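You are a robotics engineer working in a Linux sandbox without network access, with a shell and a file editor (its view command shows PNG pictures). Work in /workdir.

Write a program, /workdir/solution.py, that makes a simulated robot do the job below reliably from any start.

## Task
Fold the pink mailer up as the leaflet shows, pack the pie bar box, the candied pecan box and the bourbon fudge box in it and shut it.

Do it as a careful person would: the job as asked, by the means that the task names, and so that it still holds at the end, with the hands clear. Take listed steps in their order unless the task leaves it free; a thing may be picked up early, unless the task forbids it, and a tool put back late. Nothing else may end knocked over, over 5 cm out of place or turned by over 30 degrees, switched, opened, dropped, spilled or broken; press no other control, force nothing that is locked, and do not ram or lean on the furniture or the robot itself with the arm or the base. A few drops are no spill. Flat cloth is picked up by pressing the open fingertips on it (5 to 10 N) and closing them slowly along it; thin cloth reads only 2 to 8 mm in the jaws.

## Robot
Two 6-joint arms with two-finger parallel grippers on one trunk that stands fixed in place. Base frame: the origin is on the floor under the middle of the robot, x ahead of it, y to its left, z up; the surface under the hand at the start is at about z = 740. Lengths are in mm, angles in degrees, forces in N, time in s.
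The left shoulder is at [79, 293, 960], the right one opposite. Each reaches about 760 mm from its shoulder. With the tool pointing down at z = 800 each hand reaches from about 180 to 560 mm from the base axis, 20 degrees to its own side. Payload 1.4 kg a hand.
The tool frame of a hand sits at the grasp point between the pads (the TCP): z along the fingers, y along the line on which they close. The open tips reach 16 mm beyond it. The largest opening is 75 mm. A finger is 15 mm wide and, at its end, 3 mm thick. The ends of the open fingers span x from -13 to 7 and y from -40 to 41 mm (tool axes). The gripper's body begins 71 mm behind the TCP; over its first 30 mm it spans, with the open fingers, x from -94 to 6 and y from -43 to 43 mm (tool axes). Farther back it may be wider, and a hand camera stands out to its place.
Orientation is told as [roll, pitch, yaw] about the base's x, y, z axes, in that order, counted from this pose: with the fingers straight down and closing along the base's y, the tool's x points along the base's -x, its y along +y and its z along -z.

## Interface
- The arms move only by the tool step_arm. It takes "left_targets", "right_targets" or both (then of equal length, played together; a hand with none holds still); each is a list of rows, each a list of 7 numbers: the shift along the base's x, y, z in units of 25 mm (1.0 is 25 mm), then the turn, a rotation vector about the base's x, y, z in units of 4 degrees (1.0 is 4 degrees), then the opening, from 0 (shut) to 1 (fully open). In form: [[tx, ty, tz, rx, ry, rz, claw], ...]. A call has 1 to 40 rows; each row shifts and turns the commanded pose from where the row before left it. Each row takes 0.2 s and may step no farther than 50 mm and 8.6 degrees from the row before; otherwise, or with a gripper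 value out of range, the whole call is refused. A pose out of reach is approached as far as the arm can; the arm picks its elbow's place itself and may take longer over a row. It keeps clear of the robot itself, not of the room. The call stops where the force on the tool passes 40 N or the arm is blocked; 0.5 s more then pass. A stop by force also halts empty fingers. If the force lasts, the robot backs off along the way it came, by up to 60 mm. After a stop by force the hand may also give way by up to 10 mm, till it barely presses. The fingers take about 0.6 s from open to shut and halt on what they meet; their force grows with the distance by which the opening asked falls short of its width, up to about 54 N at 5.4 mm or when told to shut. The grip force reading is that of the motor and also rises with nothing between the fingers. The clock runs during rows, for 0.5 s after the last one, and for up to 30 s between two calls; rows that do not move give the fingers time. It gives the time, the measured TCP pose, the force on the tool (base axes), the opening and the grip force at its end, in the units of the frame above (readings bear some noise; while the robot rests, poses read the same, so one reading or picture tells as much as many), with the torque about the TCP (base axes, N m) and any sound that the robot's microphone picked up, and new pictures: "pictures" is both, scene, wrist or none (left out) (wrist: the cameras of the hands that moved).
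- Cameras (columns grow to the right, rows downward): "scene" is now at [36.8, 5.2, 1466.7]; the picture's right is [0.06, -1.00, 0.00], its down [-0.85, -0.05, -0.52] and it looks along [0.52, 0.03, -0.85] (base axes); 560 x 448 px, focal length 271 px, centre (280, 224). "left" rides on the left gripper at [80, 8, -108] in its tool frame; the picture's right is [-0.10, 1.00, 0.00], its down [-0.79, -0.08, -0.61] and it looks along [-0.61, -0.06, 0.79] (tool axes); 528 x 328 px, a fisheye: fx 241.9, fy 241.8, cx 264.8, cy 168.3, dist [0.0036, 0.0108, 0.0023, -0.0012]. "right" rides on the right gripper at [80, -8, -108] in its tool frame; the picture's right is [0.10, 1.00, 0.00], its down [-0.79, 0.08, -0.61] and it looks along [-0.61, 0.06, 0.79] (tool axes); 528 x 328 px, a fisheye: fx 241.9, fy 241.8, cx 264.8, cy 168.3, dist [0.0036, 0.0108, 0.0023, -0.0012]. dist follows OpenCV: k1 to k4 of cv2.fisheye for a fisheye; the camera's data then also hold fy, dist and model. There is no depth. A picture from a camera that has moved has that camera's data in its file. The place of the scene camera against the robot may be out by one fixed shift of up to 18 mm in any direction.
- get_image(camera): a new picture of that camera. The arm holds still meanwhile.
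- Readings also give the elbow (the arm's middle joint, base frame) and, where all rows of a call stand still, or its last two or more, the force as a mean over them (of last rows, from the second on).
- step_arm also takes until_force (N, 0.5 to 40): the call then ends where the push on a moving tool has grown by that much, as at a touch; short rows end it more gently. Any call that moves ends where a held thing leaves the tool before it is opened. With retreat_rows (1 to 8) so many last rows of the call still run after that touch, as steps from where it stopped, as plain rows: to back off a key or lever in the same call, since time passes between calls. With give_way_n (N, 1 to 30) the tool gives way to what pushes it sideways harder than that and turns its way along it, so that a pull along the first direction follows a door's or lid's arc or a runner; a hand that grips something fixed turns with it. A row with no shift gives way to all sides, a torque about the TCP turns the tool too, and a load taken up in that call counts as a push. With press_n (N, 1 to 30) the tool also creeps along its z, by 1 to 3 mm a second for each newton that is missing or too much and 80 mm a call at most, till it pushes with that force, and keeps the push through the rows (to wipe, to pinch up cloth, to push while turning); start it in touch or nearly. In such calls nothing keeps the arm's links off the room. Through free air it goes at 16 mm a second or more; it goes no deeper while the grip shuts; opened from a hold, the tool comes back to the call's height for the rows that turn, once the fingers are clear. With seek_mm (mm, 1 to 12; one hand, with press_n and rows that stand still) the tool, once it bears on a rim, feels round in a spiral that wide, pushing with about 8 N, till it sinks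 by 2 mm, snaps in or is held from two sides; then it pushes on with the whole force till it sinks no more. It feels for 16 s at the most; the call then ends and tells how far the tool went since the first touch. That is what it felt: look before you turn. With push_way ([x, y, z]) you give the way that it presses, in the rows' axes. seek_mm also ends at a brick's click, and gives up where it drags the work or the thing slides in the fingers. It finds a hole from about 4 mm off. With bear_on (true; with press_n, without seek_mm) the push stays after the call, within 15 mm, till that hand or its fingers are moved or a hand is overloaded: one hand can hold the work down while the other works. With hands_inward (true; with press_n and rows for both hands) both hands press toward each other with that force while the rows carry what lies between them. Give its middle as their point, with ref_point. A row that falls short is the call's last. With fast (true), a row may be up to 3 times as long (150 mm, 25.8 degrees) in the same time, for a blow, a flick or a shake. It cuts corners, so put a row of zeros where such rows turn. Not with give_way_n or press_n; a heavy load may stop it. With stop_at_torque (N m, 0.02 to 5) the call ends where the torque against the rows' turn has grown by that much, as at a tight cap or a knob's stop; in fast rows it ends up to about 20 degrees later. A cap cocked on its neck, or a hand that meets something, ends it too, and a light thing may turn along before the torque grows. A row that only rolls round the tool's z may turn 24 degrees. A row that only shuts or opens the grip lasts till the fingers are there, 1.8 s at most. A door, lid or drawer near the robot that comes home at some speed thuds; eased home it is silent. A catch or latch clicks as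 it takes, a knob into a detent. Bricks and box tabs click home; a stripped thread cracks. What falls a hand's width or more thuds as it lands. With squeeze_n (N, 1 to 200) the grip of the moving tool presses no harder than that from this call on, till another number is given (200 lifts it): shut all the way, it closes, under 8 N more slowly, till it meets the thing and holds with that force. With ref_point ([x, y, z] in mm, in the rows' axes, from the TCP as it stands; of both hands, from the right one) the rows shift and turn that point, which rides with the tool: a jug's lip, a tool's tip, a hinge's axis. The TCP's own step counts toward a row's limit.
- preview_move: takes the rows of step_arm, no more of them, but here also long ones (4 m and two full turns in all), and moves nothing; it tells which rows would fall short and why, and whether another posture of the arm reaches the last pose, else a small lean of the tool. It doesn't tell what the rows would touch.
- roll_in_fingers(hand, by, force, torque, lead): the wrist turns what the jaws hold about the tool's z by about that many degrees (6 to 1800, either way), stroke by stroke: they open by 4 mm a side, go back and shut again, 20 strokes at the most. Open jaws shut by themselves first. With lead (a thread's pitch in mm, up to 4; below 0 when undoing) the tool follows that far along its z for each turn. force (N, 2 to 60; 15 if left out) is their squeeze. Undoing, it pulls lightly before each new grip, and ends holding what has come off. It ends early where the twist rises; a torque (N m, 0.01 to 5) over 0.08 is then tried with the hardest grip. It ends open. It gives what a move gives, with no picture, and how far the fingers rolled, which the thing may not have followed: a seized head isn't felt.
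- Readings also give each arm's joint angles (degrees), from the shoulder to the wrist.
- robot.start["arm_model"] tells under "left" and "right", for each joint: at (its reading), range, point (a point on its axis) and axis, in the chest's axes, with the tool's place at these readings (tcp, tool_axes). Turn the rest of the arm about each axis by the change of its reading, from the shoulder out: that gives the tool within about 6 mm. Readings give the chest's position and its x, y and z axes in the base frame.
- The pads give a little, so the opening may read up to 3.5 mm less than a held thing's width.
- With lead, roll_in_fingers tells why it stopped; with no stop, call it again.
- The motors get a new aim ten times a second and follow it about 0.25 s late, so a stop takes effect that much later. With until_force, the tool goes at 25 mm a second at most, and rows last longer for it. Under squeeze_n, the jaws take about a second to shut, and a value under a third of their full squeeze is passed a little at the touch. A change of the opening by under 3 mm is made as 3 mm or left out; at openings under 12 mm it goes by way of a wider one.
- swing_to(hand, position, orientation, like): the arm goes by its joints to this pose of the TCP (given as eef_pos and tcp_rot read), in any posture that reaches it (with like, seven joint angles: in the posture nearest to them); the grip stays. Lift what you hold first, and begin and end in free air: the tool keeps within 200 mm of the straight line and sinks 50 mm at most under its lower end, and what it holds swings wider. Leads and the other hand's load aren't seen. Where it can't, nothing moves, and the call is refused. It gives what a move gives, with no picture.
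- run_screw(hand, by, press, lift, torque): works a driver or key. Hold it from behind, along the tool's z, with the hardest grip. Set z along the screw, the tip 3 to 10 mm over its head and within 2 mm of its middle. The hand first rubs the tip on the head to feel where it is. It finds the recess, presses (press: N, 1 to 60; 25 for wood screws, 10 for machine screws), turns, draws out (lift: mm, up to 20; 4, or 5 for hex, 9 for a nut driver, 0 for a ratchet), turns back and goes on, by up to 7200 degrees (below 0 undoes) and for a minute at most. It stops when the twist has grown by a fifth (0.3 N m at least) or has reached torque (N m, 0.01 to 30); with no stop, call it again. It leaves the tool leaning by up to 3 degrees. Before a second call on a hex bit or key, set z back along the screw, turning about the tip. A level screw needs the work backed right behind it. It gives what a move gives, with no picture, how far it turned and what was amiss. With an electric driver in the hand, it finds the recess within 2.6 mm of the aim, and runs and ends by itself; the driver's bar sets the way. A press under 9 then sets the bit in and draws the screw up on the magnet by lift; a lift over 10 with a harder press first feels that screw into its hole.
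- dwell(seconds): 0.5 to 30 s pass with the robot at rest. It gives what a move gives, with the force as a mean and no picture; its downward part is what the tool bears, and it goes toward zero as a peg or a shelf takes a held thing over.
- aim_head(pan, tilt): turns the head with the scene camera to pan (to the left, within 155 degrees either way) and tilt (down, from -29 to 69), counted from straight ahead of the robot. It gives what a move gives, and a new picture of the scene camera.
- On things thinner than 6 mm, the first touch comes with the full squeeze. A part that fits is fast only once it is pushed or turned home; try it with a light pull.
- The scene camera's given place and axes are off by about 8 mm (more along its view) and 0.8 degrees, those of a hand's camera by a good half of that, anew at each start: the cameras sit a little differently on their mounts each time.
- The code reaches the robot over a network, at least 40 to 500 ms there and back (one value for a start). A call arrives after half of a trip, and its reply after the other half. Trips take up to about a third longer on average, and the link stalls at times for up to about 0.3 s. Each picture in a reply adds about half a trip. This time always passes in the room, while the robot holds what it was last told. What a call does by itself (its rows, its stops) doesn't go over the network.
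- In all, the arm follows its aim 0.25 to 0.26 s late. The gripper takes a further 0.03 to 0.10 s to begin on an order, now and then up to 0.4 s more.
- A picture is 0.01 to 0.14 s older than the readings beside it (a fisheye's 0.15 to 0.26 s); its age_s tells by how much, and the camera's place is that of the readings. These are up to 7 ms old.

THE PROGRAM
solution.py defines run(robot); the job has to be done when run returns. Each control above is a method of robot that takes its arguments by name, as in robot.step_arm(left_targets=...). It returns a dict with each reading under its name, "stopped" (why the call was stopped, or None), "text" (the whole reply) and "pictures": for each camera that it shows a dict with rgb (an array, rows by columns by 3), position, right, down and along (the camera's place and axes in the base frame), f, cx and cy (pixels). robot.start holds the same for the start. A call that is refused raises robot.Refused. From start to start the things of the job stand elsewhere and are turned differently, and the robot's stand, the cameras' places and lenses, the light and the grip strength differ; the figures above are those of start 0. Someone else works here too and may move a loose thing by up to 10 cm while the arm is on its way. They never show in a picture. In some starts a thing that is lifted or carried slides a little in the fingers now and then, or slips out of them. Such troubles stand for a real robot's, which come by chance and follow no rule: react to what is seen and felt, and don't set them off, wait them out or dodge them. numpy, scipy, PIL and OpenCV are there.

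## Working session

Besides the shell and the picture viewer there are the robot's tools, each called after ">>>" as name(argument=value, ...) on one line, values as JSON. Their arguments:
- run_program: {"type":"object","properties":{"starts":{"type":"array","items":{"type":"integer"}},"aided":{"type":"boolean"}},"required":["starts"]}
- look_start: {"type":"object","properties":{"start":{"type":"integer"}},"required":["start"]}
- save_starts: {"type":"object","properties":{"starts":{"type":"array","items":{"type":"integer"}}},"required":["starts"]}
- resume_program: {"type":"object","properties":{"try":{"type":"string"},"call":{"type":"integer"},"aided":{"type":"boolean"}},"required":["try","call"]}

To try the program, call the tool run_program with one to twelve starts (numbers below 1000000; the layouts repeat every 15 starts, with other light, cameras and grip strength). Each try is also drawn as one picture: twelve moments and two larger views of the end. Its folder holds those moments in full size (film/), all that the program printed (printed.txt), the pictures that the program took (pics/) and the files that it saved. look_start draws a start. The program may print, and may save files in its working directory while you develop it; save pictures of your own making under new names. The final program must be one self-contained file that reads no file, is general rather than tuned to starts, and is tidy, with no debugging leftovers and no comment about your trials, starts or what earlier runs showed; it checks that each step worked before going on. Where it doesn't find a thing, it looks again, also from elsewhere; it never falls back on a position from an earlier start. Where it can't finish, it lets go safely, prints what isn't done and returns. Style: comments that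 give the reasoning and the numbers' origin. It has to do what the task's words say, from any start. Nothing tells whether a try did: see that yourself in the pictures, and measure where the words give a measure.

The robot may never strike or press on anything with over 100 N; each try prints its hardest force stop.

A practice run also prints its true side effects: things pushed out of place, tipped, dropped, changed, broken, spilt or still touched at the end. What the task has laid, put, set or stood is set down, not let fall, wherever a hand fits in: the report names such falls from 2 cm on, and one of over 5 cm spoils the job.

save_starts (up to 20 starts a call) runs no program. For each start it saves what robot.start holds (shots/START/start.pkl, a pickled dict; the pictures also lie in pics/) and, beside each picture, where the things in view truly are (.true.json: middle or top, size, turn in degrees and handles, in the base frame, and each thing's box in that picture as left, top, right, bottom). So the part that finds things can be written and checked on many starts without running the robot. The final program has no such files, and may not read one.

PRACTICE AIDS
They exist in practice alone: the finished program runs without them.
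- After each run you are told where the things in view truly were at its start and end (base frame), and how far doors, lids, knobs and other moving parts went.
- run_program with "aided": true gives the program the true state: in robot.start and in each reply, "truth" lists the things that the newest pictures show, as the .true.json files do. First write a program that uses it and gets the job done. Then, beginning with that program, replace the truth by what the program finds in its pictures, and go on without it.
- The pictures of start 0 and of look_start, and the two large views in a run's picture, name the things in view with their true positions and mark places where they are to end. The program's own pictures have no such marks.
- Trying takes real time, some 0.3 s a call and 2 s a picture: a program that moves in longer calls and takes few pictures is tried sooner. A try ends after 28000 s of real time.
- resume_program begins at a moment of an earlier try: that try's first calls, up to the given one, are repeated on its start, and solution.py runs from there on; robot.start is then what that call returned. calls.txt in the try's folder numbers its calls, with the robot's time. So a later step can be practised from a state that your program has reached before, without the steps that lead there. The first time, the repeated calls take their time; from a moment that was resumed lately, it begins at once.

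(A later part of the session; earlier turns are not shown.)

```bash
cd /workdir && ls && wc -l src/*.py && cat mk && ls runs | tail -15
```

```text
__pycache__
bak
dev
eq
final_090.py
final_096.py
m.py
mk
pics
runs
shots
solution.py
src
src_082
src_083
src_084
src_087
src_088
src_092
src_096
st.py
start0
tmp
tr
trs
  119 src/dbg.py
  226 src/p1.py
  381 src/p2.py
  154 src/p3.py
  413 src/p4.py
  487 src/p5.py
   80 src/p6.py
 1860 total
#!/bin/bash
# mk [CONFIG LINE] ; builds solution.py with the harness.  mk final -> without
cd /workdir
if [ "$1" = final ]; then cat src/p[1-6].py > solution.py; exit; fi
cat src/p[1-6].py src/dbg.py > solution.py; echo "$1" >> solution.py
if [ -n "$2" ]; then python3 - $2 $3 >> solution.py <<'P'
import sys,pickle,base64,glob
L=pickle.load(open(glob.glob('runs/'+sys.argv[1].replace('/','_start'))[0]+'/log.pkl','rb'))
print('RESUME =',base64.b64encode([r for r in L if r['n']==int(sys.argv[2])][0]['snap']))
P
fi
python3 -m py_compile solution.py
096_start231
096_start232
096_start233
096_start234
097_start230
098_start218
098_start227
098_start230
098_start235
098_start236
098_start237
098_start238
098_start239
098_start240
098_start241
```

```bash
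cd /workdir && cat src/p2.py
```

```text
# --------------------------------------------------------------------------------------- vision


class View:
    """One picture with its camera: place p and axes R (right, down, along) in the base frame."""

    def __init__(self, picture, p, R):
        self.p, self.R = p, R
        self.f = V(picture['f'], picture.get('fy', picture['f']))
        self.centre = V(picture['cx'], picture['cy'])
        self.dist = picture.get('dist')
        rgb = np.asarray(picture['rgb'])
        self.size = V(rgb.shape[1], rgb.shape[0])
        # Differences of log colours depend little on shading; the 12 keeps dark pixels from being noisy.
        self.log = np.log(cv2.GaussianBlur(rgb.astype(np.float32), (0, 0), .7) + 12)
        self.pink = (self.log[..., 0] + self.log[..., 2]) / 2 - self.log[..., 1]
        self.glare = (rgb[..., 0] > 226) & (rgb[..., 2] > 208)      # overexposed card is as white as a wall
        self.white = (rgb[..., 1] > 230).astype(np.uint8)           # where even green is washed out, no edge shows
        self.hidden = np.zeros(rgb.shape[:2], np.uint8)
        if self.dist is not None:       # the black corners of a fisheye picture
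            black = cv2.morphologyEx((rgb.max(2) < 14).astype(np.uint8), cv2.MORPH_OPEN, np.ones((5, 5)))
            self.hidden = cv2.dilate(black, np.ones((9, 9)))
        self.card = None

    def _bend(self, t):
        return 1 + t * t * np.polyval(np.asarray(self.dist)[::-1], t * t)

    def project(self, P):
        """Pixels of base-frame points."""
        d = (P - self.p) @ self.R
        if self.dist is None:
            return self.centre + self.f * d[..., :2] / np.maximum(d[..., 2:], 20)
        r = np.linalg.norm(d[..., :2], axis=-1, keepdims=True) + 1e-9
        t = np.arctan2(r, d[..., 2:])
        return self.centre + self.f * d[..., :2] / r * t * self._bend(np.minimum(t, 1.6))

    def rays(self, uv):
        """Base-frame directions of pixels."""
        xy = (uv - self.centre) / self.f
        r = np.linalg.norm(xy, axis=-1, keepdims=True) + 1e-9
        t = np.arctan(r) if self.dist is None else r / self._bend(r / self._bend(r))
        return np.concatenate([xy / r * np.sin(t), np.cos(t)], -1) @ self.R.T

    @staticmethod
    def pick(image, uv, outside=0):
        """The image's values at the pixels uv."""
        grid = uv.astype(np.float32).reshape(len(uv), -1, 2)
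        values = cv2.remap(image, grid, None, cv2.INTER_LINEAR, borderValue=outside)
        return values.reshape(*uv.shape[:-1], *image.shape[2:])

    def fill(self, outlines, hull=False):
        """Mask of the polygons (or of their convex hulls) whose corners are given in the base frame."""
        mask = np.zeros_like(self.hidden)
        for outline in outlines:
            uv = np.round(self.project(outline) * 8).astype(np.int32)
            cv2.fillPoly(mask, [cv2.convexHull(uv) if hull else uv], 1, shift=3)
        return mask

    def hide(self, solids):
        """Leaves out what these convex solids cover, and rates every other pixel from -1 to 1 for card."""
        ahead = [P[(P - self.p) @ self.R[:, 2] > 20] for P in solids]
        self.hidden |= cv2.dilate(self.fill([P for P in ahead if len(P) > 2], hull=True), np.ones((5, 5)))
        # Wood is the least pink large surface; the card lies 0.16 to 0.28 above it, grey 0.04. In glare the card
        # pales, so less is asked of it, and nothing counts against it.
        above = self.pink - np.percentile(self.pink[self.hidden == 0], 20)
        rating = np.where(self.glare, np.maximum(above - .05, 0), above - .11) / .04
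        self.card = np.clip(rating, -1, 1) * (self.hidden == 0)


def cuboid(lo, hi):
    return np.array([(x, y, z) for x in (lo[0], hi[0]) for y in (lo[1], hi[1]) for z in (lo[2], hi[2])], float)


def arm_solids(arm, q, width, own_camera):
    """Convex solids round an arm; its own camera sees only the gripper."""
    p, R, joints, _ = arm.fk(q)
    # A finger widens from its tip to its carriage, by 45 degrees on the tool's -x side.
    finger = np.vstack([cuboid((-8, -2, 18), (9, 5, 18)), cuboid((-58, -2, -34), (10, 27, -34)),
                        cuboid((-96, -2, -66), (10, 29, -50))]) + (0, width / 2, 0)
    parts = [finger, finger * (1, -1, 1), cuboid((-96, -45, -90), (10, 45, -54))]
    if own_camera:
        return [P @ R.T + p for P in parts]
    parts += [cuboid((-80, -36, -200), (-8, 36, -86)), cuboid((-10, -22, -140), (104, 22, -104))]
    ball = np.vstack([cuboid((-.6,) * 3, (.6,) * 3), np.eye(3), -np.eye(3)])
    links = [np.vstack([joints[i] + r * ball, joints[i + 1] + r * ball])
             for i, r in ((1, 70), (2, 60), (3, 62), (4, 50))]
    return [P @ R.T + p for P in parts] + links


PLATE = cuboid((0, -420, 850), (165, 420, 890))         # the plate that the arms stand on


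def _outlines():
    """Points every 6 mm along each panel's outline with outward normals, and each panel's convex hull."""
    panel, points, normals, hulls = [], [], [], []
    for k, name in enumerate(NAMES):
        corners = np.array(PANELS[name][3], np.float32)
        if cv2.contourArea(corners, True) < 0:
            corners = corners[::-1]
        for a, b in zip(corners, np.roll(corners, -1, 0)):
            n = max(1, round(np.linalg.norm(b - a) / 6))
            along = unit(b - a)
            for t in (np.arange(n) + .5) / n:
                panel.append(k)
                points.append((*(a + t * (b - a)), 0))
                normals.append((along[1], -along[0], 0))
        hull = cv2.convexHull(corners)[:, 0].astype(float)
        out = np.array([unit(e)[::-1] * (1, -1) for e in np.roll(hull, -1, 0) - hull])
        hulls.append((out.T, (out * hull).sum(1)))
    return np.array(panel), np.array(points, float), np.array(normals, float), hulls


EDGE_PANEL, EDGE_POINT, EDGE_NORMAL, HULLS = _outlines()
EDGE_SPLIT = np.flatnonzero(np.diff(EDGE_PANEL)) + 1
MOVES = np.eye(len(NAMES), dtype=bool)                  # MOVES[k, j]: panel k swings with crease j
for _k in range(1, len(NAMES)):
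    MOVES[_k] |= MOVES[PARENT[_k]]


def outline_points(Rs, ts):
    return np.einsum('nij,nj->ni', Rs[EDGE_PANEL], EDGE_POINT) + ts[EDGE_PANEL]


def outlines(box):
    """Each panel's outline in the base frame."""
    return np.split(outline_points(*box.frames()), EDGE_SPLIT)


def overlap(views, box):
    """Card pixels less other pixels inside the mailer's silhouette, summed over the views."""
    polygons = outlines(box)
    return sum(float(np.vdot(view.fill(polygons).astype(np.float32), view.card)) for view in views)


def cast(Rs, ts, eye, rays):
    """Distance along each ray to the first panel that it meets, and that panel (-1: none)."""
    far, hit = np.full(len(rays), np.inf), np.full(len(rays), -1)
    for k, (R, t, (normals, reach)) in enumerate(zip(Rs, ts, HULLS)):
        o, d = (eye - t) @ R, rays @ R
        u = (np.sign(o[2]) * CARD / 2 - o[2]) / (d[:, 2] + 1e-12)
        met = (u > 0) & (u < far) & ((o[:2] + u[:, None] * d[:, :2]) @ normals < reach + .4).all(1)
        far[met], hit[met] = u[met], k
    return far, hit


def visible_edges(view, Rs, ts):
    """Outline points that the view shows: place, pixel, outward normal, panel, whether card lies behind."""
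    R = Rs[EDGE_PANEL]
    X = outline_points(Rs, ts)
    facing = ((view.p - X) * R[:, :, 2]).sum(1)
    X = X + np.sign(facing)[:, None] * R[:, :, 2] * CARD / 2
    out = np.einsum('nij,nj->ni', R, EDGE_NORMAL)
    uv, distance = view.project(X), np.linalg.norm(X - view.p, axis=1)
    along = view.project(X + np.cross(R[:, :, 2], out)) - uv
    n = along[:, ::-1] * (1, -1) / (np.linalg.norm(along, axis=1, keepdims=True) + 1e-9)
    n *= np.sign((n * (view.project(X + out) - uv)).sum(1))[:, None]
    far, hit = cast(Rs, ts, view.p, view.rays(np.clip(np.r_[uv - 1.5 * n, uv + 2.5 * n], 0, view.size)))
    inside, beyond = np.split(hit, 2)
    flush = (abs((R[:, :, 2] * Rs[beyond, :, 2]).sum(1)) > .97) & (far[len(X):] < distance + 12)
    shown = ((inside == EDGE_PANEL) & ~flush & (abs(facing) > .06 * distance)
             & (uv > 4).all(1) & (uv < view.size - 5).all(1) & (view.pick(view.hidden, uv, 1) == 0))
    return X[shown], uv[shown], n[shown], EDGE_PANEL[shown], beyond[shown] >= 0


def seek_edges(view, uv, n, inner, reach):
    """Looks along the normals for the edge; gives its offset in pixels and its strength.

    Against the table an edge is a drop in pinkness; against other card it is a step in brightness."""
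    steps = np.arange(-reach - 2, reach + 3.)
    line = uv[:, None] + steps[:, None] * n[:, None]

    def drop(image):
        p = view.pick(image, line)
        return (p[:, :-4] + p[:, 1:-3] - p[:, 3:-1] - p[:, 4:]) / 2

    r = drop(view.pink) / .2
    r = np.where(inner[:, None], np.maximum(r, abs(drop(view.log[..., 0])) / .3), r)
    hidden = view.pick(view.hidden, line, 1) > 0
    r[hidden[:, :-4] | hidden[:, 4:]] = 0
    near = np.exp(-.5 * (steps[2:-2] / reach) ** 2)
    i = ((np.minimum(r, 1) + .2 * r) * near)[:, 1:-1].argmax(1) + 1
    a, b, c = (r[np.arange(len(i)), i + k] for k in (-1, 0, 1))
    return steps[2:-2][i] + np.clip((a - c) / (2 * np.minimum(a - 2 * b + c, -1e-6)), -1, 1), b


def fit_edges(views, box, spread, play, reaches):
    """Robust least squares of the mailer's state and of a small shift of each camera on the edges seen.

    spread and play are the standard deviations expected of the state and of a camera (mm, degrees).
    Box and views are changed. Gives the edges' information matrix and the share of the silhouette matched."""
    m = len(box.state)
    prior = np.diag(1 / np.r_[spread, np.tile(np.repeat(play, 3), len(views))] ** 2)
    total = np.zeros(len(prior))
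    for reach in reaches:
        Rs, ts = box.frames()
        hinges, axes = np.einsum('kij,kj->ki', Rs, HINGE) + ts, np.einsum('kij,kj->ki', Rs, AXIS)
        axes[0] = UP
        rows = []
        for i, view in enumerate(views):
            X, uv, n, panel, inner = visible_edges(view, Rs, ts)
            if not len(X):
                continue
            offset, strength = seek_edges(view, uv, n, inner, reach)
            G = np.stack([((view.project(X + e / 10) - uv) * n).sum(1) * 10 for e in np.eye(3)], 1)
            J = np.zeros((len(X), len(prior)))
            J[:, :2] = G[:, :2]
            J[:, 2:m] = np.radians((np.cross(axes, X[:, None] - hinges) * G[:, None]).sum(2)) * MOVES[panel]
            J[:, m + 6 * i:m + 6 * i + 6] = -np.c_[G, np.radians(np.cross(X - view.p, G))]
            rows.append((J, offset, strength, inner, view.pick(view.white, uv) > 0))
        if not rows:
            return 0 * prior, 0
        J, offset, strength, inner, white = map(np.concatenate, zip(*rows))
        trust = np.clip((strength - .2) / .3, 0, 1) * np.where(inner, .3, 1) / 4     # 2 px for a good edge
        x = np.zeros(len(prior))
        for k in range(8):
            miss = offset - J @ x
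            w = trust / (1 + (miss / max(.8, reach / (2 + 1.2 * k))) ** 2) ** 2
            info = J.T @ (J * w[:, None])
            x = np.linalg.solve(info + prior, J.T @ (w * offset) - prior @ total)
        total += x
        box.state += x[:m]
        for view, d in zip(views, x[m:].reshape(-1, 6)):
            view.p, view.R = view.p + d[:3], rv(*d[3:]) @ view.R
    matched = (abs(miss) < 1.5) & (strength > .3) & ~inner
    return info, matched.sum() / max(40, (matched | ~inner & ~white).sum())


def spreads(pose, creases):
    """Standard deviations of the state; 3 mm of place count as a degree of yaw."""
    return np.r_[pose, pose, pose / 3, np.full(len(NAMES) - 1, creases)]


def climb(score, x, steps, halvings):
    """Coordinate ascent of score from x, in steps that are halved so many times."""
    x, best = V(*x), score(x)
    for size in .5 ** np.arange(halvings + 1):
        for _ in range(12):
            trials = [x + sign * size * d for d in np.diag(steps) for sign in (1, -1)]
            scores = [score(t) for t in trials]
            if max(scores) <= best:
                break
            x, best = trials[int(np.argmax(scores))], max(scores)
    return x, best


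def search_pose(views, box):
    """The mailer's pose from anywhere on the table, for its present shape; views[0] is the scene camera's."""
    view = views[0]
    centres = [P.mean(0) for P in outlines(box.but((0, 0, 0)))]
    probes = np.vstack([c + .75 * (P[::5] - c) for c, P in zip(centres, outlines(box.but((0, 0, 0))))])
    grid = np.array([(x, y, 0) for x in range(220, 700, 15) for y in range(-360, 400, 15)], float)
    card, found = cv2.GaussianBlur(view.card, (0, 0), 1.5), []
    for yaw in range(-180, 180, 10):
        score = view.pick(card, view.project(grid[:, None] + probes @ yawed(yaw).T)).mean(1)
        pose = (*grid[score.argmax(), :2], yaw)
        found.append((overlap(views, box.but(pose)), pose))
    tops = [climb(lambda p: overlap(views, box.but(p)), pose, (12, 12, 4), 2) for _, pose in sorted(found)[-4:]]
    return max(tops, key=lambda top: top[1])[0]


def scan_creases(views, box, names):
    """Tries each named crease over its whole range. The expected angle wins where the views cannot tell."""
    expected = box.but()
    for name in 2 * list(names):
        low = -70 if name == 'lid' else -30 if 'ear' in name else 0
        trials = [box.but(**{name: a}) for a in (box[name], *np.arange(low, 125, 7.))]
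        if name == 'back':      # the lid makes most of the silhouette, so it is also tried pointing as it does
            trials += [trial.but(lid=box['lid'] + box['back'] - trial['back']) for trial in trials[1:]]
        scores = [overlap(views, trial) - .6 * abs(trial.state - expected.state).sum() for trial in trials]
        box.state = trials[int(np.argmax(scores))].state


def measure(views, expected, creases, bent):
    """The share of the silhouette that is matched, and the mailer's state, from what it is expected to be.

    The named creases are searched. While the match is poor the search widens: to all that were ever bent, then to
    the whole table, as someone may have moved the mailer."""
    found = []
    for names, anywhere in ((creases, False), (bent, False), (creases, True)):
        box, cameras = expected.but(), [copy.copy(view) for view in views]
        if anywhere:
            box.state[:3] = search_pose(views, box)
        for _ in range(2):
            box.state[:3] = climb(lambda p: overlap(views, box.but(p)), box.pose, (8, 8, 3), 2)[0]
            scan_creases(views, box, names)
        _, matched = fit_edges(cameras, box, spreads(6, 6), (.8, .25), (7, 5, 4, 3, 2))
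        if not found or matched > found[0] + .03:
            found = matched, box
        if found[0] > .78:
            break
    return found


def lock_on(view, box):
    """Turns a camera that may be off by many degrees until the mailer's silhouette falls on the card."""
    mask, card = (cv2.resize(a.astype(np.float32), None, fx=.25, fy=.25, interpolation=cv2.INTER_AREA)
                  for a in (view.fill(outlines(box)), view.card))
    match = cv2.matchTemplate(np.pad(card, 12), mask, cv2.TM_CCORR)
    du, dv = np.degrees((V(*cv2.minMaxLoc(match)[3]) - 12) * 4 / view.f)
    view.R = view.R @ rv(dv, -du, 0)


GOOD = V(90, 46, 20)                    # length, width and height of each small box
GOODS = ('pie bar', 'candied pecan', 'bourbon fudge')
NEARBY = 130                            # someone may move a thing by 100 mm


def good_corners(pose, z=TABLE):
    return cuboid(-GOOD * (.5, .5, 0), GOOD * (.5, .5, 1)) @ yawed(pose[2]).T + (*pose[:2], z)


def colour_map(view, name, box, inside, near):
    """Rates each pixel from -1 to 1 for the colour of this good, and from 0 to 1 for bare wood.

    Against the wood the pie bar box is redder (pinkness +0.1) and darker, the pecan box greener (red -0.3), the
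    fudge box lacks blue (yellow +0.5) and the card has more of it (yellow -0.5)."""
    red, yellow = view.log[..., 0] - view.log[..., 1], view.log[..., 1] - view.log[..., 2]
    green = -red        # overexposed wood has lost its red, but it never has less red than green
    shown = (view.hidden == 0) & (cv2.dilate(view.fill(outlines(box)), np.ones((3, 3))) == 0)
    patch = cuboid((300, -430, TABLE), (650, 430, TABLE))
    if near is not None:
        patch[:, :2] = np.clip(patch[:, :2], near[:2] - NEARBY, near[:2] + NEARBY)
    table = view.fill([patch], hull=True).astype(bool) & shown
    table = table if table.any() else shown
    red, yellow = red - np.median(red[table]), yellow - np.median(yellow[table])
    span = round(85 * view.f[0] / (view.p[2] - TABLE))      # pixels across a patch that is wider than a good
    dark = cv2.morphologyEx(view.log[..., 1], cv2.MORPH_BLACKHAT, np.ones((span, span)))
    tests = {'pie bar': [(red - yellow - .08) / .06, (red + .03) / .04, (yellow + .27) / .05, (dark - .1) / .1],
             'candied pecan': [(yellow - red - .09) / .06, (-red - .1) / .06, (green - .01) / .04],
             'bourbon fudge': [(yellow - .17) / .1]}[name]
    wood = np.where(shown, (abs(red) < .06) & (abs(yellow) < .1), .6)
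    if inside:      # only what shows through the mailer's opening; there shaded card is as red as the pie bar box
        wings = [P for panel, P in zip(NAMES, outlines(box)) if 'wing' in panel]
        opening = view.fill([box.to_base(cuboid((-60, -92, 65), (60, 92, 65)))], hull=True)
        shown, wood = (view.hidden == 0) & (opening > view.fill(wings)), 0 * wood
        if name == 'pie bar':
            card = np.percentile(yellow[view.fill(outlines(box)) > 0], 35)
            tests = [(yellow - card - .08) / .04, (.25 - yellow) / .1, (red + .03) / .05]
        elif name == 'candied pecan':       # in the pink light it is grey, but all else has 0.2 more red than green
            tests = [(green + .1) / .05, 1 - 2. * view.glare]
    return np.clip(np.min(tests, 0), -1, 1) * shown, wood.astype(np.float32)


def find_good(views, name, box, inside=False, near=None):
    """Pose (x, y, direction of the long side) of a good on the table, near a pose or in the mailer; or None."""
    maps = [colour_map(view, name, box, inside, near) for view in views]
    px, z = 4, TABLE + CARD * inside
    xs, ys = np.arange(130, 820, px), np.arange(-660, 700, px)
    plan = np.stack([*np.meshgrid(xs, ys, indexing='ij'), np.full((len(xs), len(ys)), z + 14)], -1)
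    colour, wood = zip(*[[view.pick(a, view.project(plan)) for a in pair] for view, pair in zip(views, maps)])
    colour, wood = sum(colour) / np.maximum(1, np.count_nonzero(colour, axis=0), dtype=np.float32), np.max(wood, 0)
    reached = plan[..., 0] < 720        # no hand gets farther
    possible = reached if near is None else np.linalg.norm(plan[..., :2] - near[:2], axis=2) < NEARBY
    u, v = np.mgrid[-20:21, -20:21] * px
    best = (-np.inf,)
    for yaw in range(0, 180, 12):
        # Distance outside the good's rectangle: its colour within, wood in a ring round it.
        d = np.maximum(abs(u * cos(yaw) + v * sin(yaw)) - GOOD[0] / 2, abs(v * cos(yaw) - u * sin(yaw)) - GOOD[1] / 2)
        within, ring = (k.astype(np.float32) / k.sum() for k in (d < 0, (d > 10) & (d < 24)))
        filled, bare = cv2.filter2D(colour, -1, within), cv2.filter2D(wood, -1, ring)
        # The leaflet's drawings are as red as the pie bar box, but have paper round them.
        drawn = (plan[..., 0] > 660) & (bare < .45) & (name == 'pie bar')
        score = np.where(possible & ~drawn, filled + (filled > .05) - cv2.filter2D(colour, -1, ring) / 2 + bare, -9)
        i, j = np.unravel_index(score.argmax(), score.shape)
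        best = max(best, (score[i, j], (xs[i], ys[j], yaw)))

    def masks(pose):
        corners = good_corners(pose, z)         # in the mailer, neighbours hide all but the top
        return [view.fill([corners[1::2] if inside else corners], hull=True) for view in views]

    def match(pose):
        return sum(float((mask * m[0]).sum()) for mask, m in zip(masks(pose), maps))

    pose, score = climb(match, best[1], (6, 6, 8), 3)
    shown = sum(np.count_nonzero(mask * m[0]) for mask, m in zip(masks(pose), maps))
    strayed = np.linalg.norm(pose[:2] - best[1][:2]) > 25       # then the colour belongs to some larger thing
    within_walls = (abs(box.from_base(V(*pose[:2], z))[:2]) < (80, 120)).all()
    if strayed or within_walls != inside:
        return None
    return pose if score > (.1 if inside else .2) * shown and shown > .4 * max(map(np.sum, masks(pose))) else None
```

```bash
cd /workdir && cat src/p4.py
```

```text
# -------------------------------------------------------------------------------------- looking


def post(s):
    """Where a hand waits between steps: beside the mailer, its camera looking at it from the side."""
    return Way((385, s * 255, 960), lean(s, 30, 8, 75))


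def high_post(s):
    """A second viewpoint, from which other faces of the card catch the light."""
    return Way((350, s * 290, 1010), lean(s, 22, 12, 60))


def aside(s):
    """Where an arm hides nothing of the table from the head's camera."""
    return Way((255, s * 540, 950), lean(s, 8, 8))


def look_from(bot, place, pictures='both'):
    """Brings both hands to place(side); the two still rows let the arms settle before the pictures."""
    bot.go({s: place(s) for s in HAND}, step=40, turn=8, hold=2, pictures=pictures)
    return list(bot.views().values())


def find_blank(bot):
    """Finds the flat blank with the head's camera, turning the head if need be."""
    for pan, tilt in ((0, 58), (0, 50), (20, 58), (-20, 58), (0, 66)):
        bot.go({s: aside(s) for s in HAND}, step=40, turn=8)
        bot.reply = bot.robot.aim_head(pan=pan, tilt=tilt)
        view = bot.views()[0]
        bot.box = Box(search_pose([view], Box()))
        if fit_edges([view], bot.box, spreads(10, .01), (10, 1), (6, 4, 3, 2))[1] > .6:
            return
    raise Failed('the flat mailer is not to be seen')


# Tip x, y from the hands' midline, height, tilt, fwd, yaw: poses as varied as those of the work to come.
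CALIBRATION_POSES = ((400, 170, 170, 25, 10, 20), (380, 130, 120, 25, 12, 75), (450, 140, 80, 55, 15, 85),
                     (440, 120, 70, 58, 25, 0), (340, 150, 60, 50, 5, -15), (330, 120, 70, 12, 8, 0),
                     (470, 110, 90, 5, 30, 10), (420, 140, 110, 0, 5, 80), (350, 160, 100, 40, 25, 45),
                     (460, 170, 60, 20, 5, -20), (390, 110, 150, 45, 0, 10), (430, 120, 60, 30, 20, 55))


def calibrate(bot, needed):
    """Finds the joints' offsets and the cameras' mounts from pictures of the flat blank.

    The read poses of the hands are off by up to 6 degrees, the folds need them within about 2 mm. Each
    picture tells how its camera must move for the blank's outline to fit; these moves are explained by six
    offsets and a mount per arm, the head camera's mount and the blank's pose (33 unknowns). Of each hand's
    pictures, the needed number must agree with the result."""
    for s in HAND:
        bot.arm[s].offsets = np.zeros(6)
    bot.mount = {s: np.zeros(6) for s in bot.mount}
    find_blank(bot)
    midline = np.clip(bot.box.to_base((50, 0, 0))[1], -60, 60)
    shots = [bot.reply]
    for k, (x, y, z, *angles) in enumerate(CALIBRATION_POSES):
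        shift = midline + (-50, 0, 50)[(k + needed) % 3]        # a new attempt looks from other places
        bot.go({s: Way((x, shift + s * y, TABLE + z), lean(s, *angles), 30) for s in HAND},
               step=35, turn=8, hold=2, pictures='wrist', may_stop=True)
        shots.append(bot.reply)
    view = look_from(bot, aside, 'scene')[0]
    last, box = bot.reply, bot.box.but()
    if np.linalg.norm(search_pose([view], box)[:2] - box.pose[:2]) > 18:
        raise Failed('the mailer was moved during the calibration')
    first = {1: 0, -1: 12, 0: 24}
    prior = np.diag(1 / np.r_[np.tile([2.5] * 6 + [4] * 3 + [.6] * 3, 2), [8] * 3, [.8] * 3, [20, 20, 3]] ** 2)
    x = np.zeros(33)
    for reaches in ((14, 8, 5, 3, 3), (6, 4, 3, 2)):
        data = []
        for bot.reply in shots:
            for s, view in bot.views().items():
                p, R, J = view.p, view.R, np.zeros((6, 33))
                if reaches[0] > 10:
                    lock_on(view, bot.box)
                info, matched = fit_edges([view], bot.box.but(), spreads(.01, .01), (15, 5), reaches)
                if matched < .5:        # a fit that has locked on the wrong edges matches under 45 %
                    continue
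                if s:
                    _, _, points, axes = bot.arm[s].fk(bot.joints(s))
                    J[:, first[s]:first[s] + 6] = np.vstack([np.radians(np.cross(axes, p - points)).T, axes.T])
                m = first[s] + 6 * abs(s)
                J[:3, m:m + 3] = J[3:, m + 3:m + 6] = R
                J[:2, 30:32] = -np.eye(2)
                J[:, 32] = -np.r_[np.radians(np.cross(UP, p - bot.box.to_base((0, 0, 0)))), UP]
                # The joints' play leaves each picture about 0.6 mm and 0.2 degrees off on its own.
                cover = np.linalg.inv(info[-6:, -6:] + 1e-4 * np.eye(6)) + np.diag([.36] * 3 + [.04] * 3)
                data.append((s, J, np.r_[view.p - p, to_rv(view.R @ R.T)], np.linalg.inv(cover)))
        d = np.zeros(33)
        for k in range(6):
            misses = [(y - J @ d) @ W @ (y - J @ d) for _, J, y, W in data]
            rows = [(J, y, W / (1 + min(k, 1) * miss / 20)) for (_, J, y, W), miss in zip(data, misses)]
            d = np.linalg.solve(prior + sum(J.T @ W @ J for J, _, W in rows),
                                sum(J.T @ W @ y for J, y, W in rows) - prior @ x)
        x += d
        bot.box.state[:3] += d[30:]
        for s, m in first.items():
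            bot.mount[s] = bot.mount[s] + d[m + 6 * abs(s):][:6]
            if s:
                bot.arm[s].offsets = bot.arm[s].offsets + d[m:m + 6]
    bot.reply = last
    agreeing = [s for (s, *_), miss in zip(data, misses) if miss < 30]
    if min(agreeing.count(s) for s in HAND) < needed:
        raise Failed('the calibration pictures disagree')


def survey(bot, in_doubt=False):
    """Measures the mailer from both posts and the head.

    Only the last step's creases may be far from what is expected; in doubt, all that were ever bent."""
    bot.bent.update(bot.bending, (name for name in NAMES[1:] if abs(bot.box[name]) > 10))
    bent = sorted(bot.bent, key=NAMES.index)
    creases = bent if in_doubt else bot.bending
    matched, box = measure(look_from(bot, post), bot.box, creases, bent)
    if matched < .55:       # a right fit matches 60 to 95 % of the silhouette
        second = measure(look_from(bot, high_post), bot.box, creases, bent)
        matched, box = max((matched, box), second, key=lambda found: found[0])
        bot.go({s: post(s) for s in HAND}, hold=2)
    if matched < .3:
        raise Failed('the mailer is not to be made out')
    bot.box = box.but((*box.pose[:2], wrap(box.pose[2])))
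    bot.resync(*HAND)


def via(bot, s, *ways, **options):
    """Moves one hand through these waypoints."""
    return bot.go({s: list(ways)}, **options)


def withdraw(bot):
    """Backs both hands out from wherever they are: along the fingers, which taper, then over the lid."""
    for s in (bot.busy, -bot.busy):
        here = bot.here(s)
        if min(np.linalg.norm(here.p - place(s).p) for place in (post, aside)) < 30:
            continue
        if here.w == 0 and holds_good(bot, s):
            lower(bot, s, here.but((TABLE + 10 - here.p[2]) * UP))
        here = bot.here(s).but(w=min(75, bot.width(s) + 8))
        via(bot, s, here, hold=2, may_stop=True, squeeze_n=200)
        via(bot, s, here.but(-110 * here.R[:, 2]), step=12, may_stop=True)
        x, y, _ = bot.tip(s)
        if s * y < 120:
            via(bot, s, Way((min(x, 360), y, 990), lean(s, 50, 10)), step=15, may_stop=True)
        via(bot, s, post(s), may_stop=True)


# ---------------------------------------------------------------------------------------- goods

WORK_ZONE = (-365, 330)         # y between which the blank and the fingers sweep the table


def locate_goods(bot, names):
    """Finds these goods on the table with the head's camera; it looks again, farther round and with the arms
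    elsewhere, for any that it misses."""
    for name in names:
        bot.goods.pop(name, None)
    for place, pan, tilt in ((aside, 22, 58), (post, 40, 52), (aside, 45, 64)):
        bot.go({s: place(s) for s in HAND}, step=40, turn=8)
        views = []
        for aim in ((pan, tilt), (-pan, tilt), (0, 58)):
            bot.reply = bot.robot.aim_head(pan=aim[0], tilt=aim[1])
            views.append(bot.views()[0])
        for name in names:
            if name not in bot.goods and (pose := find_good(views, name, bot.box)) is not None:
                bot.goods[name] = pose
        if set(names) <= set(bot.goods):
            return


def grip_way(s, pose, fwd, z=TABLE):
    """Jaws round a good that lies at pose, the tool pointing along it by fwd.

    The pads reach ahead of a leaning tip, so the tip goes 12 mm short of the middle, 10 mm over the ground."""
    Z = yawed(pose[2])
    return Way(V(*pose[:2], z) + Z @ V(-12, 0, 10), Z @ lean(s, 0, fwd), 72)


def plate_gap(arm, way):
    """How far the gripper, its camera and the wrist stay ahead of the robot's own plate."""
    q, _ = arm.ik(way.tcp(), way.R, arm.q0)
    corners = np.vstack(arm_solids(arm, q, way.w, False)[:5])
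    return corners[corners[:, 2] < PLATE[:, 2].max() + 25, 0].min() - PLATE[:, 0].max() + 10


def choose_grip(bot, pose, leans):
    """The hand, the good's pose as seen from the end that is gripped, and the lean; None if out of reach."""
    s = 1 if pose[1] > 0 else -1
    options = []
    for flip in (0, 180):
        for rank, fwd in enumerate(leans):
            way = grip_way(s, pose + (0, 0, flip), fwd)
            room = min(min(bot.arm[s].slack(w), plate_gap(bot.arm[s], w)) for w in (way, way.but(120 * UP)))
            if room > 3:
                options.append((min(room, 12) - 3 * rank, flip, fwd))
    if options:
        _, flip, fwd = max(options)
        return s, pose + (0, 0, flip), fwd


def rake(bot, pose):
    """Draws a good that no grip reaches toward the shoulder, with the fingertips behind it."""
    s = 1 if pose[1] > 0 else -1
    away = V(*pose[:2], 0) - V(*bot.arm[s].points[0, :2], 0)
    heading = np.degrees(np.arctan2(away[1], away[0]))
    u, skew = unit(away), heading - pose[2]
    edge = min(GOOD[0] / 2 / (abs(cos(skew)) + 1e-6), (GOOD[1] / 2 + 12 * abs(cos(skew))) / (abs(sin(skew)) + 1e-6))
    for fwd in (25, 33, 40, 46):        # beyond 46 degrees the hand's camera would touch the table
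        behind = Way(V(*pose[:2], TABLE + 9) + u * (edge + 16 + fwd / 4), yawed(heading) @ lean(s, 0, fwd), 20)
        if bot.arm[s].slack(behind.but(30 * UP)) > -1:
            break
    via(bot, s, behind.but(70 * UP - 60 * u), behind.but(30 * UP), may_stop=True)
    drawn = behind.but(-u * np.clip(np.linalg.norm(away) - 430, 60, 140))
    via(bot, s, behind, drawn, drawn.but(10 * u + 5 * UP), drawn.but(80 * UP + 10 * u), step=12, may_stop=True)


def pick(bot, name, leans):
    """Grips and lifts a good. Gives the hand and its lean, or None if no grip with these leans reaches it."""
    for _ in range(3):
        choice = choose_grip(bot, bot.goods[name], leans)
        if choice is None:
            return None
        s, pose, fwd = choice
        way = grip_way(s, pose, fwd)
        via(bot, s, way.but(120 * UP), way.but(60 * UP), step=35, turn=8, hold=2, pictures='wrist')
        # Someone may have moved it meanwhile, and the hand's camera sees it better anyway.
        seen = find_good([bot.views()[s]], name, bot.box, near=pose)
        if seen is None:
            bot.tries['see', name] += 1
            if bot.tries['see', name] % 2:
                raise Failed(f'the {name} box is not where it was')
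            seen = pose         # the head's camera has just found it here again
        bot.goods[name] = seen
        if np.linalg.norm(seen[:2] - pose[:2]) < 25:
            break
    way = grip_way(s, V(*seen[:2], pose[2] + wrap(2 * (seen[2] - pose[2])) / 2), fwd)
    via(bot, s, way.but(30 * UP), way, step=12, hold=1, until_force=14)
    via(bot, s, way.but(w=0), hold=4, squeeze_n=16)
    convey(bot, s, way.but(35 * UP, w=0))
    return s, fwd


def holds_good(bot, s):
    """A good is 46 mm wide, and the pads give by up to 3.5 mm."""
    return 39 < bot.width(s) < 51


def convey(bot, s, *ways, **options):
    """Moves a gripped good and checks that it is still between the jaws."""
    if not via(bot, s, *ways, may_stop=True, **options) or not holds_good(bot, s):
        raise Failed('the good is not in the hand, or it met something')


def lower(bot, s, way):
    """Lowers a gripped good to way, or until it touches down; tells whether it got there."""
    via(bot, s, way.but(-3 * UP), step=5, hold=1, may_stop=True, until_force=9)
    return bot.tip(s)[2] < way.p[2] + 9


def room_at(spot, others):
    """Least distance from these outlines to the middle third of a good that lies lengthwise at spot."""
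    return min(-cv2.pointPolygonTest(cv2.convexHull(P[:, :2].astype(np.float32)), (spot[0] + x, spot[1]), True)
               for P in others for x in (-15, 0, 15))


def in_the_way(pose):
    y = good_corners(pose)[:, 1]
    return y.max() > WORK_ZONE[0] and y.min() < WORK_ZONE[1]


def lay_aside(bot, name, s, fwd):
    """Sets the good in the hand down beside the work zone, lengthwise, with room for the open jaws (58 mm).

    The table's sides may be as near as y = 490."""
    others = outlines(bot.box) + [good_corners(pose) for other, pose in bot.goods.items() if other != name]
    spots = [V(x, s * y, 0) for y in (415, 440, 392) for x in (380, 500, 410, 440, 470, 530, 560, 350)]
    spots = [spot for spot in spots if bot.arm[s].slack(grip_way(s, spot, fwd).but(35 * UP)) > 2] or spots
    for _ in range(3):
        spot = max(spots, key=lambda spot: min(room_at(spot, others), 58))
        way = grip_way(s, spot, fwd).but(w=0)
        raised = bot.here(s).but(max(0, TABLE + 45 - bot.tip(s)[2]) * UP)
        convey(bot, s, raised, way.but(35 * UP), way.but(27 * UP), step=20)
        if lower(bot, s, way):
            break
        others.append(good_corners(spot))
    here = bot.here(s).but(w=68)
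    via(bot, s, here, here, here.but(70 * UP), step=15, squeeze_n=200)


def park(bot, name):
    """Moves a good to where it is out of the way and easy to grip."""
    held = pick(bot, name, (27, 15, 36, 4, -6))
    if held is None:
        rake(bot, bot.goods[name])
    else:
        lay_aside(bot, name, *held)


def clear_table(bot):
    """Parks every good that lies where the mailer is to be folded."""
    for _ in range(9):
        locate_goods(bot, GOODS)
        names = [name for name, pose in bot.goods.items() if in_the_way(pose)]
        if not names:
            return
        try:
            park(bot, max(names, key=lambda name: abs(bot.goods[name][1])))
        except Failed:
            withdraw(bot)


# --------------------------------------------------------------------------- moving the mailer

ACROSS = V(408, 30, -90)        # lid to the right: each long crease lies between the hands
AHEAD = V(430, 0, 0)            # lid away from the robot: each side faces a hand
NEAR = V(382, 0, 0)             # the same, with the wings in reach
SHUT = V(392, 45, -87)          # lid to the right again: one hand is before the tuck flap, one behind the lid

DRAG_SPOTS = [(x, s * y) for s in HAND for x, y in
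              ((-92, 128), (92, 128), (207, 120), (280, 45), (0, 205), (0, 135), (-95, 55), (190, 45))]


def drag(bot, goal):
    """One stroke of both fingertips pressed on the flat blank, toward the goal pose.

    Finger and table grip the card about equally, so the fingers must be far apart and on small flaps to turn
    it, and about a tenth of the turn is lost. They keep 285 mm ahead, where there is always table."""
    box = bot.box
    spots = [spot for spot in DRAG_SPOTS if spot[0] < 251 or box['tuck'] < 10]      # not on a creased tuck flap
    pivot, end = box.to_base((50, 0, 0)), Box(goal).to_base((50, 0, 0)) - (7, 0, 0)     # loaded tips creep ahead
    turns = {np.clip(1.12 * wrap(goal[2] - box.pose[2]), -most, most) for most in (75, 55, 35, 15, 0)}
    best = (-np.inf,)
    for turn, shift in [(turn, part * (end - pivot)) for turn in turns for part in (1, .6, .3)]:
        paths = np.array([[pivot + t * shift + yawed(t * turn) @ (box.to_base((*spot, CARD)) - pivot)
                           for t in np.linspace(0, 1, 9)] for spot in spots])
        usable = {s: paths[(paths[..., 0].min(1) > 285) & (paths[..., 0].max(1) < 580)
                           & (np.linalg.norm(paths[..., :2] - bot.arm[s].points[0, :2], axis=2).max(1) < 550)]
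                  for s in HAND}
        for left in usable[1]:
            for right in usable[-1]:
                apart = (left - right)[:, 1].min()
                span = min(np.linalg.norm(left[0] - right[0]), 400)
                score = abs(turn) + np.linalg.norm(shift) / 3 + span / 3 + apart / 20
                if apart > 160 and score > best[0]:
                    best = (score, {1: left, -1: right}, turn / 1.12, shift)
    if len(best) == 1:
        raise Failed('no place to press on the blank')
    _, path, turn, shift = best

    def way(s, k):
        p = path[s][k]
        return Way(p, lean(s, 8 + max(0, 100 - s * p[1]) / 8, np.interp(p[0], [400, 600], [0, 25])))

    bot.go({s: way(s, 0).but(30 * UP) for s in HAND}, step=35, turn=8)
    bot.go({s: way(s, 0).but(F=-7 * UP) for s in HAND}, step=10, hold=1)
    for s in HAND:      # each millimetre of error in height is 2 N, so the height is taken from the touch
        path[s][:, 2] = bot.tip(s)[2]
    bot.go({s: [way(s, k).but(F=5 * unit(path[s][k] - path[s][k - 1]) - 10 * UP) for k in range(1, 9)]
            for s in HAND}, step=14, hold=1, until_force=22)        # a tip that is pushed outward may dig in
    bot.go({s: [bot.here(s).but(z * UP) for z in (3, 45)] for s in HAND}, step=12)
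    yaw = box.pose[2] + turn
    box.state[:3] = (*(pivot + shift - yawed(yaw) @ V(50, 0, 0))[:2], yaw)


def front_grip(box, y, flip, tilt, up=38):
    """Jaws astride the front wall at Y = y, so far up the wall, leaning along it by tilt."""
    R = box.axes @ rv(0, box['front'] - 90, 0) @ rv(tilt, 0, 0) @ yawed(flip) @ DOWNWARD
    return Way(box.to_base(box.on('front', -64 - up, y, 0)), R)


def seize(bot, s, way, squeeze):
    """Pinches the front wall at way."""
    via(bot, s, way.but(-80 * way.R[:, 2], w=40), step=35, turn=8)
    via(bot, s, way.but(w=40), step=20)
    via(bot, s, way, hold=3, squeeze_n=squeeze)
    if not 1 < bot.width(s) < 8:
        raise Failed('the front wall is not between the jaws')


def let_go(bot, s):
    """Opens the jaws and backs out along the fingers."""
    here = bot.here(s).but(w=40)
    via(bot, s, here, here, here.but(-80 * here.R[:, 2]), squeeze_n=200)


def carry(bot, goal):
    """Pinches the front wall and slides the mailer as far toward the goal pose as one wrist can turn."""
    box = bot.box
    change = V(*(goal[:2] - box.pose[:2]), wrap(goal[2] - box.pose[2]))
    stages = [box.but(box.pose + t * change) for t in np.linspace(0, 1, 7)]
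    options = []
    for s in HAND:
        for grip in [(s * 45, flip, tilt) for flip in (90, -90) for tilt in (0, 12, -12, 24, -24)]:
            ways = [front_grip(stage, *grip) for stage in stages]
            room = [bot.arm[s].slack(way) if s * way.p[1] > -45 else -1
                    for way in [front_grip(box, *grip, up=118)] + ways]
            n = (np.minimum.accumulate(room) > 6).sum()
            options.append((n, min(*room[:max(n, 1)], 20) - abs(grip[2]) / 4, s, ways))
    n, _, s, ways = max(options, key=lambda option: option[:2])
    if n < 3:
        raise Failed('the front wall is out of reach')

    def overhead(way):
        """Higher than the tuck flap (230 mm), which the hand must pass; up there the wrist has to lean."""
        return Way((*way.p[:2], TABLE + 250), rv(-s * 20, -20, 0) @ way.R, 40)

    via(bot, s, post(s).but(30 * UP), overhead(ways[0]), step=35, turn=8, may_stop=True)
    seize(bot, s, ways[0], 30)
    via(bot, s, *[way.but(2 * UP) for way in ways[1:n - 1]], step=12, turn=4, hold=1)
    bot.box = stages[n - 2]
    let_go(bot, s)
    via(bot, s, overhead(bot.here(s)), post(s).but(30 * UP), step=35, turn=8, may_stop=True)
```

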